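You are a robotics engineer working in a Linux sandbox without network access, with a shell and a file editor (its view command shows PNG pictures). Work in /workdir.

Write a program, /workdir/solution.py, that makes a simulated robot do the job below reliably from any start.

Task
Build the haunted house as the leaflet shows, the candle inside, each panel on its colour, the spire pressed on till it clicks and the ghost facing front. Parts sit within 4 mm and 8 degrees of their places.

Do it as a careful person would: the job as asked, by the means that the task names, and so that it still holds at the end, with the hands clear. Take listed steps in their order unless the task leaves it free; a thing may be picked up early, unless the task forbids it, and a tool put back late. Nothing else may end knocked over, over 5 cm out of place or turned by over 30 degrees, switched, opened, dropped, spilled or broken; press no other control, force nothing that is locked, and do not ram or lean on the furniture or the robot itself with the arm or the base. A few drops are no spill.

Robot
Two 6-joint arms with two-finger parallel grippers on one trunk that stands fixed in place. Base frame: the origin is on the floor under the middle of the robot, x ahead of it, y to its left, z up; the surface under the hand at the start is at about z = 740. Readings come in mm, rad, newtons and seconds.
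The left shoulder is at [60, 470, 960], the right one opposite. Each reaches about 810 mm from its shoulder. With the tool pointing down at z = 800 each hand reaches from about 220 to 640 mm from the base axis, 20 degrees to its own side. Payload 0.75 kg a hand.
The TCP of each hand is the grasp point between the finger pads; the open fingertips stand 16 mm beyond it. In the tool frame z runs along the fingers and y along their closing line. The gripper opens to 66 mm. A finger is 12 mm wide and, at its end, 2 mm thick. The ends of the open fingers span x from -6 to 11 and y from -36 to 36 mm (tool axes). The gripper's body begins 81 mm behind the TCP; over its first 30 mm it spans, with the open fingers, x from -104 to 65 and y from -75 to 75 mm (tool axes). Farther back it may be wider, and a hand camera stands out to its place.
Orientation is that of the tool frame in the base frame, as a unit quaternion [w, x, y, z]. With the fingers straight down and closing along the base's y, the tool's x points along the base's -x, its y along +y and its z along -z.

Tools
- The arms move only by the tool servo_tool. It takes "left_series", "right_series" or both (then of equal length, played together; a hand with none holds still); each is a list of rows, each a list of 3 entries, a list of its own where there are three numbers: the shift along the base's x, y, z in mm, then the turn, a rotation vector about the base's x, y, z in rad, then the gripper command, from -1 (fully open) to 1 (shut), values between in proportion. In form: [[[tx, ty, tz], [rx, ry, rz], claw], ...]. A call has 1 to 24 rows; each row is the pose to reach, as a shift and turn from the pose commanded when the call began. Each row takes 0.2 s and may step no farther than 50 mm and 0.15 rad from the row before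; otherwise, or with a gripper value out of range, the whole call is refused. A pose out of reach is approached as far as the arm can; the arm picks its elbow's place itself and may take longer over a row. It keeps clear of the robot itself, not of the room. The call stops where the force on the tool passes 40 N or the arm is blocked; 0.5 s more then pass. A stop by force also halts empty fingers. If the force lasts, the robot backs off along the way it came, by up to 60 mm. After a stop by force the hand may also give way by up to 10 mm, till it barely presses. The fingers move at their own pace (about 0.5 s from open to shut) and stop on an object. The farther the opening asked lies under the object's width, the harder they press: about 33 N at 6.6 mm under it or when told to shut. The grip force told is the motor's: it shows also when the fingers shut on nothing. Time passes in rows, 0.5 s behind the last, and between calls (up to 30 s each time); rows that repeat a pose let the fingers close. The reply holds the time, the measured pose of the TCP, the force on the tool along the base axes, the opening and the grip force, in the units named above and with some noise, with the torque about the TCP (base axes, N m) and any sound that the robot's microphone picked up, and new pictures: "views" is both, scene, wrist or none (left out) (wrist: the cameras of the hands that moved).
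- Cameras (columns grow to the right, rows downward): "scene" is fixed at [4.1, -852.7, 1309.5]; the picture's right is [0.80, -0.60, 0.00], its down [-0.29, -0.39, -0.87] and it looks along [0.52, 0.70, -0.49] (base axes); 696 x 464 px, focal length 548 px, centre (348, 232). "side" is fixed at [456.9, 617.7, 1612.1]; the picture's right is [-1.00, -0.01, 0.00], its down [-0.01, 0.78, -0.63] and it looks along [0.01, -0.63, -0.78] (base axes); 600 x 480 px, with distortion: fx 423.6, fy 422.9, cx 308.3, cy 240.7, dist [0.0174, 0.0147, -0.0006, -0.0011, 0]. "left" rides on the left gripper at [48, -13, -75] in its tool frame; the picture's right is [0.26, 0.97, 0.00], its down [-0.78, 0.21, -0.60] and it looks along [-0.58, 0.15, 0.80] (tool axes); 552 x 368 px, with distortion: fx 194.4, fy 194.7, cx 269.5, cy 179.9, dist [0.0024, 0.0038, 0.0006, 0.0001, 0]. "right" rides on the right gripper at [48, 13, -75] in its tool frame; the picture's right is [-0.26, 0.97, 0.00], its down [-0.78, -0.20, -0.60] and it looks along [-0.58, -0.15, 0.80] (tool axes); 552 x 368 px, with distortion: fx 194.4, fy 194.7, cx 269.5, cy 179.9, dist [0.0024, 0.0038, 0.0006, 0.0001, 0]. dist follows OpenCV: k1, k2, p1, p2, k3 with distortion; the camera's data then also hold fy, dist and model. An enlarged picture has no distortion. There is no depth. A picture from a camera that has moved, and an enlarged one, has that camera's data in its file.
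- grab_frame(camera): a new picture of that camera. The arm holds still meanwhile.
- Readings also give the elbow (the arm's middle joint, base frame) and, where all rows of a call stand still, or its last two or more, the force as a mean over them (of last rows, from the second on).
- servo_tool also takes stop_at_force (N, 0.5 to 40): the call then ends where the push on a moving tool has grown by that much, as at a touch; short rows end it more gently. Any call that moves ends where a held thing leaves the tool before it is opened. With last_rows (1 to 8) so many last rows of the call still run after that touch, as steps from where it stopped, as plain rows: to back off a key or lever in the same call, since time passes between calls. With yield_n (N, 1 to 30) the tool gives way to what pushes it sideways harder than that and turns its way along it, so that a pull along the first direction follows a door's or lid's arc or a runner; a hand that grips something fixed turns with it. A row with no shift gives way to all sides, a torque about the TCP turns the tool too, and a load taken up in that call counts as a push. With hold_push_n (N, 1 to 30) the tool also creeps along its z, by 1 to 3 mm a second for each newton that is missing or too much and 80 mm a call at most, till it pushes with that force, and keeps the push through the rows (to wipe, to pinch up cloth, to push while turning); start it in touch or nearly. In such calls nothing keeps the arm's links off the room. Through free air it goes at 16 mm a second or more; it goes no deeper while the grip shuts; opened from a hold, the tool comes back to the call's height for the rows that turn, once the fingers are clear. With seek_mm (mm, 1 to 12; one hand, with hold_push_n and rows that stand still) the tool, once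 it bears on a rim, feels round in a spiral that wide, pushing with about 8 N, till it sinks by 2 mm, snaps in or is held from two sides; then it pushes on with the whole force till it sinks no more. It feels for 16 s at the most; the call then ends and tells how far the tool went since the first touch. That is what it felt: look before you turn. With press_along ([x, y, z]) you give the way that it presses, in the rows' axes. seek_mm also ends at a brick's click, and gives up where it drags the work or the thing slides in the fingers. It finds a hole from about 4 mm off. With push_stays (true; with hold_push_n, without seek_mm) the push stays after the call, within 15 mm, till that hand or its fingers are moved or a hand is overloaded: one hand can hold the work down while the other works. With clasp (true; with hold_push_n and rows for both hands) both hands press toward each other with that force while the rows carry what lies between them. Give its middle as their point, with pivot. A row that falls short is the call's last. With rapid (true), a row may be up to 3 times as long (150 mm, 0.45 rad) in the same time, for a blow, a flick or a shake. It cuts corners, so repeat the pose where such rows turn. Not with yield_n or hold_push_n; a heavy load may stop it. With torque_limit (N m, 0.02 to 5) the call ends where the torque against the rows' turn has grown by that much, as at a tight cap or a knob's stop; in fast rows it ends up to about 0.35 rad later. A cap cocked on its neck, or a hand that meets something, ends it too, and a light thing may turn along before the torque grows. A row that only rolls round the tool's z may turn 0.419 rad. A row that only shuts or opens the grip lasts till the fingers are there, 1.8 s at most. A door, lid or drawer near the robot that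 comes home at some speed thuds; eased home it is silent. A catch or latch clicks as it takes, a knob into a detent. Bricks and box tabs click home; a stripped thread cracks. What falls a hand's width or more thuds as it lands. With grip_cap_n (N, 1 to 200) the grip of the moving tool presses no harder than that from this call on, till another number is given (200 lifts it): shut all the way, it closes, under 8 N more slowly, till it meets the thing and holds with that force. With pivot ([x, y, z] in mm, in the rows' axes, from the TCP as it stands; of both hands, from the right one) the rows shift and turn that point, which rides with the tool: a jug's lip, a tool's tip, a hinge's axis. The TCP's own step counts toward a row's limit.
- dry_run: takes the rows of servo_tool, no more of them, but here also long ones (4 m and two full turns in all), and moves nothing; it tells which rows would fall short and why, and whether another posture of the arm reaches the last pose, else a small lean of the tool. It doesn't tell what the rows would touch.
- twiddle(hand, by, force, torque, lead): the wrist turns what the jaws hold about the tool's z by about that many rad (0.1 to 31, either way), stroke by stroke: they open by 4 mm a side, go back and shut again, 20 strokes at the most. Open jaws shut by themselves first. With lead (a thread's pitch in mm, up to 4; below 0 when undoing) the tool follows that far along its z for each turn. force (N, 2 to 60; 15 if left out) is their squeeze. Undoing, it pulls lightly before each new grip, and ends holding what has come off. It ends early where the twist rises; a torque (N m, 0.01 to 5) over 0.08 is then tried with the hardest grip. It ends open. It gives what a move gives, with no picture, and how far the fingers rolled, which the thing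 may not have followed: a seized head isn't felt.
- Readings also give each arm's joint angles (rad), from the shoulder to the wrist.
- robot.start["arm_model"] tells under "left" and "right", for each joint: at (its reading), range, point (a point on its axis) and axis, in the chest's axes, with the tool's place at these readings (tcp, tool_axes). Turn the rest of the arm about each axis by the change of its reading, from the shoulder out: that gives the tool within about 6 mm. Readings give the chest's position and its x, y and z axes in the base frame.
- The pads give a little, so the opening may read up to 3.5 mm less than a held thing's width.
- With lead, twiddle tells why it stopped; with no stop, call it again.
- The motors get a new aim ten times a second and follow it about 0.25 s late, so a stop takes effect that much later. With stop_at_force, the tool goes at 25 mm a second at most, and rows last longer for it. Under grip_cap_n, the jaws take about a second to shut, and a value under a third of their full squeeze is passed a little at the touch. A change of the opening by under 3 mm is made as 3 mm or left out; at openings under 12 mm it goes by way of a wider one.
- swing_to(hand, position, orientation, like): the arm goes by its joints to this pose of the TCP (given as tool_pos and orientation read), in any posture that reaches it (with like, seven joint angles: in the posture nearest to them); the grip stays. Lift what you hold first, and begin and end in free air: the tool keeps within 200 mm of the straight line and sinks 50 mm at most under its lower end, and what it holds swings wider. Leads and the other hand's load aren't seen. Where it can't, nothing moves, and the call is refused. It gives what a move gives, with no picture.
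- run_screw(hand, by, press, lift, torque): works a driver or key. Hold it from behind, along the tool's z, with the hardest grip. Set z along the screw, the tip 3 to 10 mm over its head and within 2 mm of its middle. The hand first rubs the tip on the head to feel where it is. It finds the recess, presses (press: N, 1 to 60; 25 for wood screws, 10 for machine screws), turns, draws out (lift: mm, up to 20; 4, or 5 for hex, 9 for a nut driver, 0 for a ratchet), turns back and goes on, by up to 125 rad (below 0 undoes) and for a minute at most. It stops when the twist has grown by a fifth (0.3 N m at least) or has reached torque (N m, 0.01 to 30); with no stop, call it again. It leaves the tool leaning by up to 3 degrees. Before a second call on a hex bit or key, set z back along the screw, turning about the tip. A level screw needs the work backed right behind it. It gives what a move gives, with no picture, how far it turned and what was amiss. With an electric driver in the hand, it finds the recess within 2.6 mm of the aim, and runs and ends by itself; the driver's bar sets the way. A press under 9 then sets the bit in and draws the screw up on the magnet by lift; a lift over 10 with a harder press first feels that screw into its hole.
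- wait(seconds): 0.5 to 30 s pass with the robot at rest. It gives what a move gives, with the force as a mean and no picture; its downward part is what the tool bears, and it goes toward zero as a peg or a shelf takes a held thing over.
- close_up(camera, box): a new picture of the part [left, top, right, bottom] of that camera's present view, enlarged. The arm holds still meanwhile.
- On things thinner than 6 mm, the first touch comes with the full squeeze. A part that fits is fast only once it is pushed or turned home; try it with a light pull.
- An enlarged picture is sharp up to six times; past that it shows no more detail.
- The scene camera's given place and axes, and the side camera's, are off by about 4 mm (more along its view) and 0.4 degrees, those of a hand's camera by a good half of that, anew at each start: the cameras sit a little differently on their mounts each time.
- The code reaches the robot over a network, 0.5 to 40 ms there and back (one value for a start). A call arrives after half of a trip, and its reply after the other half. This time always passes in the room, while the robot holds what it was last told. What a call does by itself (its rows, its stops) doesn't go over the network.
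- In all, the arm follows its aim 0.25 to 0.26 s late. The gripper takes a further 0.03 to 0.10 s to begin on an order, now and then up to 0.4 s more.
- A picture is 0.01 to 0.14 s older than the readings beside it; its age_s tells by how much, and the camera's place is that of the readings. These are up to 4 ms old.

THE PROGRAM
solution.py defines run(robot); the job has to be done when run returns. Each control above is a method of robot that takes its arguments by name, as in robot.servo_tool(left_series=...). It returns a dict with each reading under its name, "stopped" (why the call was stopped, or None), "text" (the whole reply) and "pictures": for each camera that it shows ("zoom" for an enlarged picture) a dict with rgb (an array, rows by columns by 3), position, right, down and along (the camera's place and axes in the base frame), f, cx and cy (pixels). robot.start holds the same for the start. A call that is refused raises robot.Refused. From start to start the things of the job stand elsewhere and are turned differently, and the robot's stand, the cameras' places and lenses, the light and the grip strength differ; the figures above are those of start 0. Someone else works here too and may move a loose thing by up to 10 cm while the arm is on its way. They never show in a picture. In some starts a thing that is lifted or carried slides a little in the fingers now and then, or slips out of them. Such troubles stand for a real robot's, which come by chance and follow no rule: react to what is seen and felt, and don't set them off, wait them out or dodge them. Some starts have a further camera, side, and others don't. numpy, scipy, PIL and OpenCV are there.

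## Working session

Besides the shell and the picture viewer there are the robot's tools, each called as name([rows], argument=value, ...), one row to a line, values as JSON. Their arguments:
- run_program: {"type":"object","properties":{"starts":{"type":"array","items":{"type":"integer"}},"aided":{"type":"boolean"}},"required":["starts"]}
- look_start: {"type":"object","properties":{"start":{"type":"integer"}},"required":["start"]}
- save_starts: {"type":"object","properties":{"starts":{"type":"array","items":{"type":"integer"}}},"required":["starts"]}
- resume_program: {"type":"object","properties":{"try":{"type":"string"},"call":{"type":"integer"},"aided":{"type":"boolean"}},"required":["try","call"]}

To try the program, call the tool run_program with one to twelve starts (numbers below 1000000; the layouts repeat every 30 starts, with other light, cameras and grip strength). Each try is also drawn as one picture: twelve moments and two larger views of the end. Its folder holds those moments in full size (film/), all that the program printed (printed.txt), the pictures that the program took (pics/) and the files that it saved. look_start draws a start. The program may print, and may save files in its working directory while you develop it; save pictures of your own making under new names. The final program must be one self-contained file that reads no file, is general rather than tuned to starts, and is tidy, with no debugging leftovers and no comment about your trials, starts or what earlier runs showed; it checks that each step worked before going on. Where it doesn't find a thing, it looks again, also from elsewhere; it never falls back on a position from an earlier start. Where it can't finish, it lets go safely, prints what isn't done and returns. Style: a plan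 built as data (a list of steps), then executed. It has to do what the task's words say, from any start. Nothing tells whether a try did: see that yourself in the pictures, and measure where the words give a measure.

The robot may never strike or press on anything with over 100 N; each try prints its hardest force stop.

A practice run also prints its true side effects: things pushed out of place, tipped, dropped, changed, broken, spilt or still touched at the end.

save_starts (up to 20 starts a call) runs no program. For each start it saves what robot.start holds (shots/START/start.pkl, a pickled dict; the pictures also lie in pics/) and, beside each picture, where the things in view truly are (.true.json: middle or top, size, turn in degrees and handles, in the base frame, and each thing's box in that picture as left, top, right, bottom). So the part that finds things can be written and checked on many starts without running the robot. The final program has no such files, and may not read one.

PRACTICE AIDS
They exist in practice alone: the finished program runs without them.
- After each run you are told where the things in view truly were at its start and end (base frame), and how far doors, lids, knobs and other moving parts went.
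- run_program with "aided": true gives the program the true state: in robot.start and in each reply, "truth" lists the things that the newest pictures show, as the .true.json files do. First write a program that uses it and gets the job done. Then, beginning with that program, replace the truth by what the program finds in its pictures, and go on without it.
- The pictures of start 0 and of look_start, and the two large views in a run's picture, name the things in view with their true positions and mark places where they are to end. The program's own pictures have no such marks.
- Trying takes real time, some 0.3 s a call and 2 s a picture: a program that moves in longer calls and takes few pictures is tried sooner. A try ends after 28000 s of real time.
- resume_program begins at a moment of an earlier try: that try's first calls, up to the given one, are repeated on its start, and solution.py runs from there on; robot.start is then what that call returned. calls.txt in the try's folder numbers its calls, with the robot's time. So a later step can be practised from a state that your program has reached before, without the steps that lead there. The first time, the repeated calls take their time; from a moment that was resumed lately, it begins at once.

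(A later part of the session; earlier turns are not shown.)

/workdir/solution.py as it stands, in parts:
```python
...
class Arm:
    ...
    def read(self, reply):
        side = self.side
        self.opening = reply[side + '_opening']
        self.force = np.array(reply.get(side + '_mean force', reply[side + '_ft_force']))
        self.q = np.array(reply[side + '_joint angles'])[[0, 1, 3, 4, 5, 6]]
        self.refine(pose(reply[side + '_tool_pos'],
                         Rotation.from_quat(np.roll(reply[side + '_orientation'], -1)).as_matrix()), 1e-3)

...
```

View /workdir/runs/053_start208/film.png

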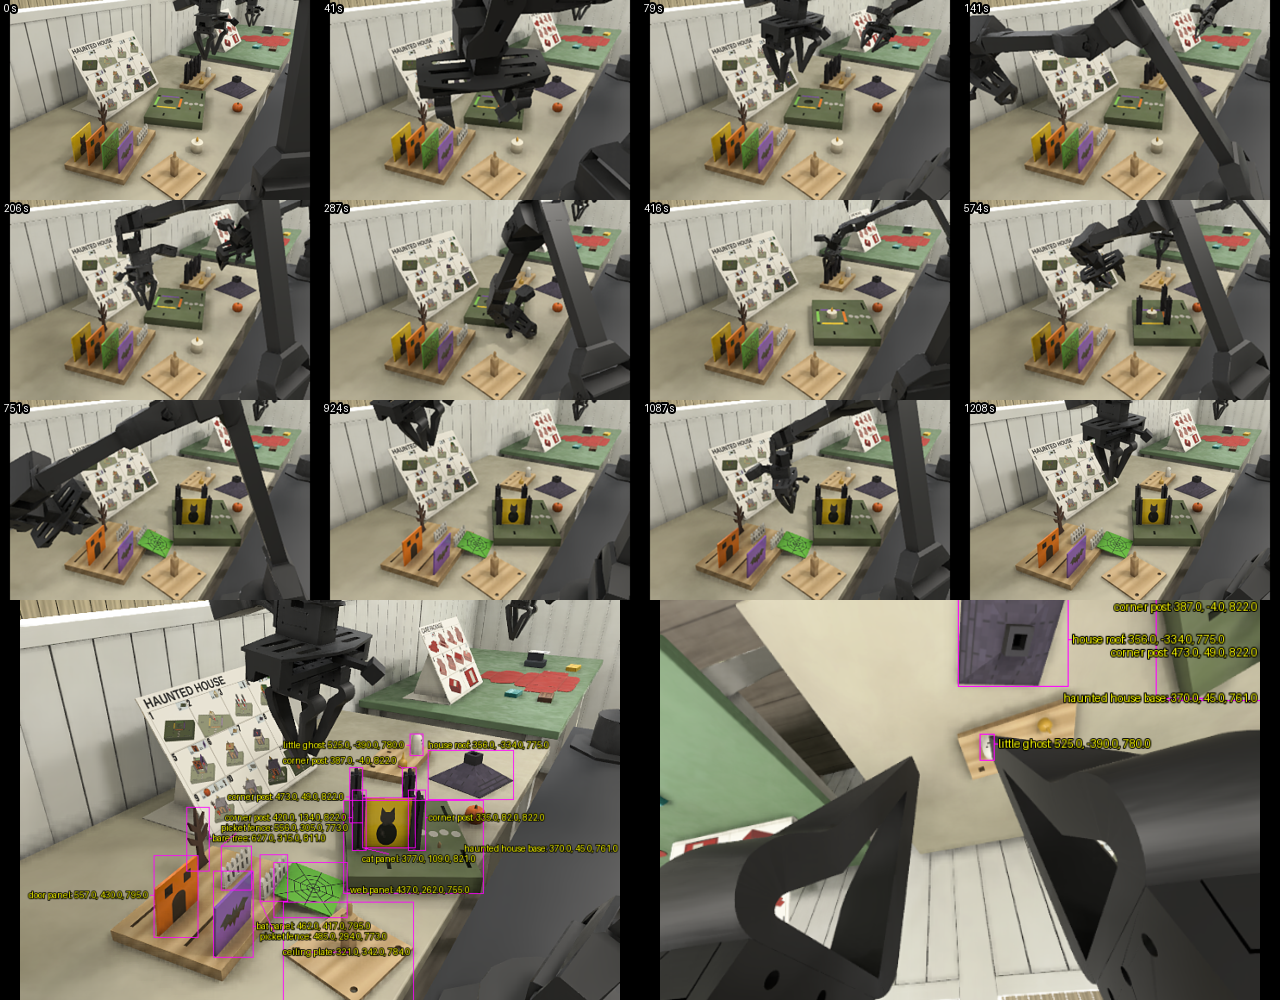

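```bash
cd /workdir && ls && ls dev src && wc -l src/* && cat dev/flags dev/nsteps && grep -n "remedy" src/*
```

```text
dev
pics
runs
shots
solution.py
src
src_bak1
src_bak10
src_bak11
src_bak12
src_bak13
src_bak2
src_bak3
src_bak4
src_bak5
src_bak6
src_bak7
src_bak8
src_bak9
start0
v
dev:
W.pkl
__pycache__
build.py
cal.pkl
core.py
dbg.py
droprow
e1.py
e2.py
e3.py
e4.py
e5.py
ends.sh
exp_full.py
fake.py
final_035.py
final_041.py
final_043.py
flags
fol.py
hooks.py
inhand.py
lay.py
lint.py
measure.py
mont.py
nsteps
off.py
opt.py
plot.py
rect.py
refit.py
see.sh
shares.py
slides.py
st.py
sub.py
t1.py
t10.py
t100.py
t101.py
t102.py
t11.py
t12.py
t13.py
t14.py
t15.py
t16.py
t17.py
t18.py
t19.py
t2.py
t20.py
t21.py
t22.py
t23.py
t24.py
t25.py
t26.py
t27.py
t27x.py
t28.py
t29.py
t3.py
t30.py
t31.py
t32.py
t33.py
t34.py
t35.py
t36.py
t37.py
t38.py
t39.py
t4.py
t40.py
t41.py
t42.py
t43.py
t44.py
t45.py
t46.py
t47.py
t48.py
t49.py
t5.py
t50.py
t51.py
t52.py
t53.py
t54.py
t55.py
t56.py
t57.py
t58.py
t59.py
t6.py
t60.py
t61.py
t62.py
t63.py
t64.py
t65.py
t66.py
t67.py
t68.py
t69.py
t7.py
t70.py
t71.py
t72.py
t73.py
t74.py
t75.py
t8.py
t80.py
t81.py
t82.py
t83.py
t84.py
t85.py
t86.py
t87.py
t88.py
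t89.py
t9.py
t90.py
t91.py
t92.py
t93.py
t94.py
t95.py
t96.py
t97.py
t98.py
t99.py
xl.py

src:
a_math.py
b_models.py
c_world.py
d_see.py
e_scene.py
f_move.py
g_find.py
h_route.py
i_handle.py
j_build.py
z_plan.py
   244 src/a_math.py
   220 src/b_models.py
   371 src/c_world.py
   257 src/d_see.py
   119 src/e_scene.py
   187 src/f_move.py
   395 src/g_find.py
   293 src/h_route.py
   329 src/i_handle.py
   260 src/j_build.py
    43 src/z_plan.py
  2718 total
drop:041
3
src/j_build.py:15:    remedy: 'Step' = None   # the slide that helps while the hands find no way
src/j_build.py:190:                if step.remedy and thing.holder not in self.scene.arms and next(refusals) % 2:
src/j_build.py:191:                    self.slide(step.remedy, needed=True)
src/z_plan.py:16:    Step('install', 'yellow panel', (-50, 40, 0, 90), remedy=SLIDE_RACK),
src/z_plan.py:17:    Step('install', 'green panel', (0, 90, 0, 0), remedy=SLIDE_RACK),
src/z_plan.py:18:    Step('install', 'orange panel', (0, -10, 0, 0), remedy=SLIDE_RACK),
src/z_plan.py:19:    Step('install', 'purple panel', (50, 40, 0, 90), remedy=SLIDE_RACK),
src/z_plan.py:25:    Step('install', 'tree', (-108, 40, 0, 0), remedy=SLIDE_HOUSE),
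src/z_plan.py:26:    Step('install', 'fence 1', (-85, -95, 0, 0), remedy=SLIDE_HOUSE),
src/z_plan.py:27:    Step('install', 'fence 2', (85, -95, 0, 0), remedy=SLIDE_HOUSE),
```

```bash
cd /workdir && cat src/j_build.py src/z_plan.py
```

```text
# ---------------------------------------------------------------- the job

SHIFT_ALLOWED, TURN_ALLOWED, TRIES = 3.2, 6.5 * DEG, 12


@dataclass
class Step:
    action: str
    part: str
    seat: tuple = None      # x, y, z and the turn in degrees, in the base's frame
    handle: str = None      # the part by which a board is slid
    leash: float = 0.0      # how far it may be slid in all
    remedy: 'Step' = None   # the slide that helps while the hands find no way


class Builder:
    """Carries out the steps of a plan."""

    def __init__(self, robot, plan):
        self.scene = scene = Scene(robot)
        self.mover, self.router = Mover(scene), Router(scene)
        self.finder = Finder(scene, self.mover)
        self.handler = Handler(scene, self.mover, self.finder)
        self.base = scene.things['base']
        self.seats = {scene.things[step.part]: flat_pose(*step.seat[:3], step.seat[3] * DEG) for step in plan if step.seat}
        self.slid = dict.fromkeys(scene.things.values(), 0.0)    # by handle, how far its board has been slid

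    def persist(self, attempt, failure):
        """Repeats an attempt until it tells that all is well; a held thing that keeps giving trouble is taken anew."""
        troubles = 0
        for _ in range(TRIES):
            try:
                for arm in self.scene.arms:
                    if troubles > 3 and arm.held and len(arm.held.model.leans) > 1:
                        troubles = 0
                        self.put_away(arm)
                if attempt():
                    return
            except Trouble as trouble:
                print(f'{trouble}; trying again')
                L('TROUBLE', trouble)
                troubles += 1
                if trouble.thing:
                    trouble.thing.missed = True
        raise Stuck(failure)

    def locate(self, *things):
        for thing in things:
            thing.missed &= thing.holder not in self.scene.arms
            if (thing.missed or not thing.found) and not (self.finder.find_again(thing) or self.finder.find_again(thing)):
                raise Stuck(f'the {thing.name} is nowhere to be seen')

    def seated(self, thing):
        """Whether a part has been seen to sit in its place."""
        if not thing.found or thing.missed or thing.holder in self.scene.arms or thing.model.snap and not thing.fast:
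            return False
        local, model = inverse(self.base.pose) @ thing.pose, thing.model
        turn = min(norm(gap(T, self.seats[thing])[3:]) for T in model.alike(local, 180))
        return norm(apply(local, model.middle) - apply(self.seats[thing], model.middle)) < SHIFT_ALLOWED and turn < TURN_ALLOWED

    def open_jobs(self):
        return [(thing, seat) for thing, seat in self.seats.items() if thing.found and not self.seated(thing)]

    # moving parts

    def plan_route(self, thing, ends, shunned, **wishes):
        for gape in (GAPE, NARROW_GAPE):
            holds, cost = self.router.route(thing, ends, shunned, gape, **wishes)
            L('route', thing.name, round(cost, 1), gape, [(hold.arm.side, hold.end[:3, 3].round(), apply(hold.grasp.pose, PAD).round()) for hold in holds])
            if np.isfinite(cost):
                return holds
        raise NoWay(thing)

    def pick_up(self, thing, hold, shunned):
        if thing.holder not in self.scene.arms:
            shunned.append(hold)
            self.handler.take(thing, hold)

    def set_down(self, arm, T):
        """Stands the held thing on the lawn or on the table."""
        host = self.base if T[2, 3] + arm.held.model.low[2] > BOARD_Z else None
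        self.handler.put(arm, host, inverse(frame_of(host)) @ T, 0)

    def carry(self, thing, shunned):
        """Takes a part to its seat, or to where it is set down on its way there."""
        before, model = self.base.pose, thing.model
        if model.snap and thing.holder is self.base and norm(thing.local[:3, 3] - self.seats[thing][:3, 3]) < 2 * model.snap:
            return self.handler.press_again(thing, self.router.hold_to_press(thing))
        try:
            holds = self.plan_route(thing, [before @ self.seats[thing]], shunned)
        except NoWay:
            if model.stands:
                return self.detour(thing, shunned, (before @ self.seats[thing])[:3, 3])
            if thing.holder in self.scene.arms:
                return self.put_back(thing)
            raise
        loose = thing.holder is None
        self.pick_up(thing, holds[0], shunned)
        if thing.name == 'ghost' and not model.turns:
            return self.show_face(holds[0].arm, shunned)
        if len(holds) > 1 and model.stands:
            return self.set_down(holds[0].arm, holds[0].end)
        if len(holds) > 1:
            shunned.append(holds[1])
            self.handler.pass_on(thing, *holds)
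        if len(holds) == 1 or not loose:
            self.handler.put(holds[-1].arm, self.base, inverse(before) @ holds[-1].end, model.entry)

    def untried(self, thing, shunned, spots):
        """The spots where a thing has not stood yet."""
        been = [hold.start for hold in shunned] + [thing.pose] * (thing.holder not in self.scene.arms)
        return [T for T in spots if all(norm((T - other)[:3, 3]) > 35 for other in been)]

    def stand_aside(self, thing, shunned, spots=None, direct=True, towards=None):
        """Stands a thing on one of these spots or on the way to one, or else on any free one."""
        spots = spots or self.untried(thing, shunned, self.router.free_spots(thing))
        holds = self.plan_route(thing, spots, shunned, direct=direct, towards=towards)
        self.pick_up(thing, holds[0], shunned)
        self.set_down(holds[0].arm, holds[0].end)

    def detour(self, thing, shunned, seat):
        """Takes a thing that has no way to its seat towards a spot that has one, or else just nearer."""
        try:
            spots = self.untried(thing, shunned, self.router.spots_to_wait(thing, self.seats))
            self.stand_aside(thing, shunned, spots, direct=False, towards=seat)
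        except NoWay:
            self.stand_aside(thing, shunned, towards=seat)

    def put_back(self, thing):
        """Takes the held thing back to where it came from, or to any free place for its like in that rack."""
        host, spot = thing.home
        places = [place for name, place in RACKED.get(host and host.name, {}).items()
                  if np.allclose(self.scene.things[name].model.high, thing.model.high)
                  and all(norm(part.local[:3, 3] - place) > 10 for part in self.scene.family(host)[1:])]
        before = frame_of(host)
        holds = self.plan_route(thing, [before @ T for T in [*map(pose, places)] or [spot]], [])
        if len(holds) > 1:
            self.handler.pass_on(thing, *holds)
        self.handler.put(holds[-1].arm, host, inverse(before) @ holds[-1].end, 0 if host is None else min(thing.model.entry, 14))

    # the ghost's face

    def look_at_face(self, arm, ghost, doubt, **wishes):
        if self.mover.watch(arm, landmarks(ghost), 190, **wishes):
            picture = self.scene.picture(arm, around(landmarks(ghost), 40))
            self.finder.track(picture, ghost, doubt)
            self.finder.find_face(picture, ghost)

    def look_for_face(self, ghost):
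        """Looks at the standing ghost from more sides."""
        arm, seen = self.finder.viewer(ghost.pose[:3, 3]), []
        while len(seen) < 4 and not ghost.model.turns and ghost.pose[2, 2] > 0.9:
            self.look_at_face(arm, ghost, NUDGED, slope=28, bias=away_from(seen))
            seen.append(self.finder.sight(arm, ghost))

    def show_face(self, arm, shunned):
        """Shows the held ghost to the other hand, and stands it elsewhere if its face stays hidden."""
        ghost, front = arm.held, tool_axes(-65 * arm.flank * DEG, 100 * DEG)[:, 2]
        for swing in (0, 35, -35):
            axes, space = tool_axes((swing - 65 * arm.flank) * DEG, 60 * DEG), self.scene.space()
            postures = [arm.posture(pose((400, arm.flank * y, z), axes)) for y, z in ((90, 980), (90, 1060), (90, 1130), (250, 980))]
            postures = [q for q in postures
                        if np.isfinite(arm.chain.strain(q)) and space.clearance(self.mover.laden(arm, q), 40) >= 40]
            if postures and not ghost.model.turns:
                self.mover.make_way(arm, postures[:1])
                if self.mover.go(arm, postures[0]):
                    self.look_at_face(arm.mate, ghost, SLID, slope=20, bias=lambda sights: 5 * (1 + sights @ front))
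        if not ghost.model.turns:
            self.stand_aside(ghost, shunned, towards=self.base.pose[:3, 3])

    # the steps

    def survey(self, step):
        self.finder.survey()

    def install(self, step):
        """Puts a part in its place."""
        thing, shunned, refusals = self.scene.things[step.part], [], itertools.count()

        def attempt():
            self.locate(self.base, thing)
            if thing.name == 'ghost' and thing.holder not in self.scene.arms:
                self.look_for_face(thing)
            try:
                if not self.seated(thing):
                    self.carry(thing, shunned)
            except NoWay:
                if step.remedy and thing.holder not in self.scene.arms and next(refusals) % 2:
                    self.slide(step.remedy, needed=True)
                raise
            return self.seated(thing)

        self.persist(attempt, f'the {thing.name} is not in its place')

    def slide(self, step, needed=False):
        """Slides a board to where the hands reach better, if that is needed or worth it; the pumpkin makes room."""
        host, handle, pumpkin = (self.scene.things[name] for name in (step.part, step.handle, 'pumpkin'))
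        home, leash, moves, shunned, spots = host.pose, step.leash - self.slid[handle], [], [], []

        def attempt():
            self.locate(host, handle, pumpkin)
            if pumpkin.holder in self.scene.arms:
                self.stand_aside(pumpkin, shunned, spots)
            if len(moves) > 2 or handle.holder is not host:
                return True
            worth = -np.inf if needed and not moves else 8
            move = self.router.best_tow(self.open_jobs(), host, handle, home, leash, [pumpkin], worth)
            if move is None:
                return True
            L('tow', gap(host.pose, move @ host.pose) * [1, 1, 1, 57, 57, 57])
            swept = Space([(between(host.pose, move @ host.pose, share), host.model) for share in (0.35, 0.7, 1)], 0)
            if pumpkin.holder is not host and swept.clearance([(pumpkin.pose, pumpkin.model)], 8) < 8:
                spots[:] = self.router.spots_to_wait(pumpkin, self.seats, move, swept, pumpkin.model.bother + 3)
                self.stand_aside(pumpkin, shunned, spots)
            moves.append(move)
            self.handler.tow(host, handle, *self.router.tow_hold(host, handle, move))
            host.missed = True
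            return False

        self.persist(attempt, f'the {host.name} cannot be slid')
        self.slid[handle] += norm((host.pose - home)[:2, 3]) * bool(moves)

    def inspect(self, step):
        """Looks the house over from both sides, and puts back what is not in its place."""
        points, shares = np.concatenate([landmarks(part) for part in self.seats]), {}
        for arm in self.scene.arms:
            self.mover.park(arm.mate)
            for slope in (25, 50):
                if self.finder.look_from_elsewhere(arm, points, 330, slope=slope, through=self.scene.present()):
                    picture = self.scene.picture(arm, around(points, 20))
                    self.finder.track(picture, self.base, NUDGED)
                    self.finder.find_face(picture, self.scene.things['ghost'])
                    for part in self.seats:
                        fit = self.scene.fit(picture, part)
                        if fit.edges and len(fit.edges) > 40:
                            shares[part] = max(shares.get(part, 0), fit.share + 10 / len(fit.edges))
        L('INSPECT', {part.name: round(float(share), 2) for part, share in shares.items()})
        for part in self.seats:
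            part.missed = shares.get(part, 1) < 0.75
            self.install(Step('install', part.name))

    def put_away(self, arm):
        """Stands the held thing somewhere or puts it back, or else lays it on the table."""
        for _ in range(2):
            with contextlib.suppress(Trouble):
                if arm.held:
                    self.stand_aside(arm.held, []) if arm.held.model.stands else self.put_back(arm.held)
        if arm.held:
            self.handler.lay_down(arm)

    def rest(self):
        """Puts down what the hands hold, and takes them clear."""
        for arm, action in itertools.product(self.scene.arms, (self.put_away, self.mover.park)):
            try:
                if arm.held or action != self.put_away:
                    action(arm)
            except (Trouble, self.scene.robot.Refused) as trouble:
                print(trouble)


SLIDE_BASE = Step('slide', 'base', handle='candle', leash=180)
SLIDE_RACK = Step('slide', 'panel rack', handle='purple panel', leash=44)
SLIDE_HOUSE = Step('slide', 'base', handle='ghost', leash=80)

PLAN = [
    Step('survey', 'base'),
    Step('install', 'candle', (0, 40, -14, 0)),
    SLIDE_BASE,
    Step('install', 'post 1', (-50, -10, 0, 0)),
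    Step('install', 'post 2', (50, -10, 0, 0)),
    Step('install', 'post 3', (-50, 90, 0, 0)),
    Step('install', 'post 4', (50, 90, 0, 0)),
    SLIDE_RACK,
    Step('install', 'yellow panel', (-50, 40, 0, 90), remedy=SLIDE_RACK),
    Step('install', 'green panel', (0, 90, 0, 0), remedy=SLIDE_RACK),
    Step('install', 'orange panel', (0, -10, 0, 0), remedy=SLIDE_RACK),
    Step('install', 'purple panel', (50, 40, 0, 90), remedy=SLIDE_RACK),
    Step('install', 'ceiling', (0, 40, 100, 0)),
    Step('install', 'roof', (0, 40, 106, 0)),
    Step('install', 'spire', (0, 40, 176, 0)),
    Step('install', 'pumpkin', (-50, -56, 0, 0)),
    Step('install', 'ghost', (106, -25.6, 0, 0)),
    Step('install', 'tree', (-108, 40, 0, 0), remedy=SLIDE_HOUSE),
    Step('install', 'fence 1', (-85, -95, 0, 0), remedy=SLIDE_HOUSE),
    Step('install', 'fence 2', (85, -95, 0, 0), remedy=SLIDE_HOUSE),
    Step('inspect', 'base'),
]


def run(robot):
    builder = Builder(robot, PLAN)
    for number, step in enumerate(PLAN):
        try:
            L('=====', step.action, step.part, builder)
            getattr(builder, step.action)(step)
        except (Stuck, Trouble, ValueError, robot.Refused) as trouble:
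            print(f'Stopped: {trouble}. Not done:', ', '.join(f'{left.action} {left.part}' for left in PLAN[number:]))
            break
    else:
        print('The haunted house is built.')
    builder.rest()
```

```bash
cd /workdir && cat dev/build.py && diff <(cat src_bak13/*.py) <(cat src/*.py)
```

```text
"build.py final | dev | resume RUNDIR STATEFILE : writes solution.py"
import sys,glob,re
mode=sys.argv[1]
src=''.join(open(f).read() for f in sorted(glob.glob('/workdir/src/[a-z]_*.py')))
if mode=='final':
    src=re.sub(r'^ *L\(.*\)\n','',src,flags=re.M)
else:
    src+='''

import sys; sys.path.insert(0,'/workdir/dev')
import hooks
_run=run
def run(robot):
    hooks.main(globals(),robot,_run,%r)
'''%(sys.argv[2] if mode=='resume' else None)
compile(src,'solution.py','exec'); open('/workdir/solution.py','w').write(src); print(len(src.split('\n')),'lines')
298a299
>     sink: float = 0.0       # how much farther down the fingertips go, to touch what the thing lies on
309a311,320
> def edge_grasps(spots, width, turn):
>     """Grasps on the edges of a flat thing that lies on its face; the fingers close along its x, turned by some degrees."""
>     found = []
>     for (x, z), flip, tilt in itertools.product(spots, (0, 180), (-35, -18, 0, 18, 35)):
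>         R = rot_y((turn + flip) * DEG) @ tool_axes(90 * DEG, (90 + tilt) * DEG)
>         tip = PAD + (3.5 * np.sign(tilt), 0, 10)
>         found.append(Grasp(pose(np.array([x, -1 - abs(tilt) / 25, z]) - R @ tip, R), width, 3 + abs(tilt) / 12, 6))
>     return found
> 
> 
403c414
<                  + grasps([(0, 31)], 13, (-70, -60, 60, 70, 80), (90,), cost=1, short=2))
---
>                  + grasps([(0, 31)], 13, (-70, -60, 60, 70, 80), (90,), cost=1, short=2) + edge_grasps([(0, 33)], 13, 0), (0, 90))
410c421
<                  + grasps([(-28, 23), (28, 23)], 6, cost=0.9))
---
>                  + grasps([(-28, 23), (28, 23)], 6, cost=0.9) + edge_grasps([(x, 13.2) for x in (-21, -7, 7, 21)], 52, 90), (0, 90))
1490a1502,1507
>     def votes(self, template, points):
>         """How well the template's colours show at each point; 0 where it is hidden."""
>         likeness = cv2.GaussianBlur(np.max([self.likeness(colour) for colour in template.colours], axis=0), (0, 0), 3)
>         rows, columns, behind = self.lookup(apply(inverse(self.camera), points))
>         return (behind > -8) * (likeness[rows, columns] - 0.12)
> 
1495,1497c1512
<         likeness = cv2.GaussianBlur(np.max([self.likeness(colour) for colour in template.colours], axis=0), (0, 0), 3)
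<         rows, columns, behind = self.lookup(apply(inverse(self.camera), places + apply(rest, model.middle)))
<         chosen = places[thinned((behind > -8) * likeness[rows, columns] > 0.12, 1500)]
---
>         chosen = places[thinned(self.votes(template, places + apply(rest, model.middle)) > 0, 1500)]
1521a1537,1550
> def leanings(template, palettes, place):
>     """The likeliest poses, in any turn, of a thing that shows near a place in all these pictures, with their scores."""
>     random, centre = np.random.default_rng(3), pose(-template.middle)
>     found = [(0, pose(place, R)) for R in Rotation.random(200, random).as_matrix()]
>     for size, kept in ((2, 80), (1, 50), (0.7, 30), (0.5, 20), (0.35, 16), (0.2, 12), (0.1, 12)):
>         noise = random.normal(size=(80, 6)) * size * np.repeat([0.12 * template.radius, 0.3], 3) * (np.arange(80) > 0)[:, None]
>         steps = np.array([from_twist(twist) for twist in noise])
>         for k, (_, T) in enumerate(found):
>             scores = np.mean([palette.scores(template, T @ steps @ centre) for palette in palettes], axis=0)
>             found[k] = scores.max(), T @ steps[scores.argmax()]
>         found = sorted(found, key=lambda entry: -entry[0])[:kept]
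>     return [(score, T @ centre) for score, T in found]
> 
> 
1623,1626c1652,1658
<         scene = self.scene
<         palette = Palette(picture, picture.pose, scene.scenery(picture.arm, scene.family(thing)))
<         before, fits = (thing.holder, thing.local, thing.placed), []
<         for score, holder, T in self.sightings(palette, thing, near):
---
>         palette = Palette(picture, picture.pose, self.scene.scenery(picture.arm, self.scene.family(thing)))
>         return self.choose(picture, thing, self.sightings(palette, thing, near))
> 
>     def choose(self, picture, thing, sightings, askew=0.0):
>         """Takes the sighting whose outline fits best; True if one does. Askew is the further doubt if it does not rest level."""
>         scene, before, fits = self.scene, (thing.holder, thing.local, thing.placed), []
>         for score, holder, T in sightings:
1628c1660
<             thing.put(holder, local, spread(6, 0.5, 1, 7))
---
>             thing.put(holder, local, spread(6, 0.5, 1, 7) + askew)
1637c1669
<         thing.put(holder, local, IN_RACK * 2 if holder else spread(60, 0.3, 0.2 + 2 * (local[2, 2] < 0.99), 30))
---
>         thing.put(holder, local, IN_RACK * 2 if holder else spread(60, 0.3, 0.2 + 2 * (local[2, 2] < 0.99), 30) + 6 * askew)
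1684a1717,1735
>     def search_askew(self, thing, near):
>         """Looks from three sides at where the overviews show a fallen thing's colours, as it may lean on something."""
>         scene, template, ticks = self.scene, Template(self.scene.parts(thing)), np.arange(-170, 171, 7)
>         known = [(other, other.pose, other.model) for other in scene.present()]
>         places = np.stack(np.meshgrid(near[0] + ticks, near[1] + ticks, TABLE_Z + np.arange(3, 130, 7)), -1).reshape(-1, 3)
>         votes = sum(Palette(picture, camera, hands + known).votes(template, places) for picture, camera, hands in self.overviews)
>         place = np.median(places[np.argsort(-votes)[:30]], axis=0)
>         arm, points, seen, palettes = self.viewer(place), around(place, 0.7 * template.radius), [], []
>         for _ in range(3):
>             if self.mover.watch(arm, points, 200 + template.radius, slope=45, bias=away_from(seen)):
>                 picture = scene.picture(arm, around(points, 45))
>                 palettes.append(Palette(picture, picture.pose, scene.scenery(arm)))
>                 seen.append(unit(place - picture.pose[:3, 3]))
>         if len(palettes) < 2:
>             return False
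>         # A panel's outline does not tell its top from its foot, so it has to be still fairly upright.
>         found = [(score, None, T) for score, T in leanings(template, palettes, place) if 'panel' not in thing.name or T[2, 2] > 0.3]
>         return self.choose(scene.picture(arm, around(points, 45)), thing, found, spread(0, 4, 5, 0)) and self.confirm(arm, thing)
> 
1699c1750,1751
<             if not self.search(thing, place if place[2] > 0.5 * TABLE_Z else None):
---
>             near = place if place[2] > 0.5 * TABLE_Z else None
>             if not (self.search(thing, near) or thing.home and self.overviews and self.search_askew(thing, place)):
1790c1842
<         if tool[:3, 2] @ first.pose[:3, 2] > 0.8 or norm(apply(tool, PAD) - apply(first.pose, PAD)) < 20:
---
>         if grasp.sink or tool[:3, 2] @ first.pose[:3, 2] > 0.8 or norm(apply(tool, PAD) - apply(first.pose, PAD)) < 20:
1928a1981,1983
>         if thing.holder is None:    # from the table it may have to be passed there and back
>             back = (sharing + giving[::-1, None, None]).min((2, 3)) + [grasp.cost for grasp in grasps]
>             giving = np.minimum(giving, back + model.bother)
2151a2207,2209
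>         if grasp.sink:
>             arm.glide(thing.pose @ pose((0, grasp.sink, 0)) @ grasp.pose, 2, free=False, push=-2 * UP, rest=2)
>             L('sunk', (arm.pose - thing.pose @ grasp.pose)[:3, 3], arm.force)
2176c2234,2235
<         arm, thing.home = hold.arm, (thing.holder, thing.local)
---
>         arm, origin = hold.arm, (thing.holder, thing.local)
>         thing.home = thing.home or origin
2183c2242
<             thing.put(*thing.home, SET_DOWN)
---
>             thing.put(*origin, SET_DOWN)
2454a2514
>         loose = thing.holder is None
2463c2523,2524
<         self.handler.put(holds[-1].arm, self.base, inverse(before) @ holds[-1].end, model.entry)
---
>         if len(holds) == 1 or not loose:
>             self.handler.put(holds[-1].arm, self.base, inverse(before) @ holds[-1].end, model.entry)
```

```bash
cd /workdir && cp -r src src_bak14 && python - <<'E'
p='src/j_build.py'
s=open(p).read()
old="""                if step.remedy and thing.holder not in self.scene.arms and next(refusals) % 2:
"""
new="""                board = step.remedy and self.scene.things[step.remedy.part]
                if board and board in (self.base, thing.holder) and thing.holder not in self.scene.arms and next(refusals) % 2:
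"""
assert old in s
open(p,'w').write(s.replace(old,new))
E
: > dev/flags; echo 20 > dev/nsteps
python dev/build.py final && python dev/lint.py && cp solution.py dev/final_054.py && grep -n "import\|open(" solution.py | head -30; awk '{ if (length($0)>m) m=length($0) } END {print m}' solution.py; grep -n "class Thing" -A32 solution.py | head -60
```

```text
2705 lines
never loaded: ['_', 'inspect', 'run']
undefined: []
unused in survey {'step'}
unused in inspect {'step'}
long []
[(7, 'import contextlib'), (8, 'import functools'), (9, 'import heapq'), (10, 'import itertools'), (11, 'from dataclasses import dataclass'), (13, 'import cv2'), (14, 'import numpy as np'), (15, 'from scipy.spatial import ConvexHull'), (16, 'from scipy.spatial.transform import Rotation'), (2447, "print(f'{trouble}; trying again')"), (2662, 'print(trouble)'), (2700, "print(f'Stopped: {trouble}. Not done:', ', '.join(f'{left.action} {left.part}' for left in PLAN[number:]))"), (2703, "print('The haunted house is built.')")]
7:import contextlib
8:import functools
9:import heapq
10:import itertools
11:from dataclasses import dataclass
13:import cv2
14:import numpy as np
15:from scipy.spatial import ConvexHull
16:from scipy.spatial.transform import Rotation
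135
506:class Thing:
507-    """A rigid thing, posed relative to its holder: the room (None), another thing or an arm."""
508-
509-    def __init__(self, belief, name, model):
510-        self.belief, self.name, self.model = belief, name, model
511-        self.holder, self.local, self.placed = None, np.eye(4), False
512-        self.home, self.missed, self.fast = None, False, False
513-        self.haunts = {}    # by host, a spot in which it may sit
514-        belief.enrol(self, np.zeros(6))
515-
516-    @property
517-    def pose(self):
518-        return self.local if self.holder is None else self.holder.pose @ self.local
519-
520-    @property
521-    def found(self):
522-        return self.placed and (not isinstance(self.holder, Thing) or self.holder.found)
523-
524-    def put(self, holder, local, deviations):
525-        self.holder, self.local, self.placed = holder, local, True
526-        self.belief.fade(self.span, 0)
527-        self.loosen(deviations)
528-
529-    def loosen(self, deviations):
530-        """Adds doubt about its pose, given in its holder's axes; in a hand it turns about the pads."""
531-        A = adjoint(inverse(self.local) @ pose(PAD if isinstance(self.holder, Arm) else self.local[:3, 3]))
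532-        self.belief.loosen(self.span, A @ np.diag(np.square(deviations)) @ A.T)
533-
534-    def hand_to(self, holder, deviations):
535-        self.put(holder, self.pose if holder is None else inverse(holder.pose) @ self.pose, deviations)
536-
537-    def count_as(self, T):
538-        """Takes the one of its alike poses that is nearest to T for its pose."""
```

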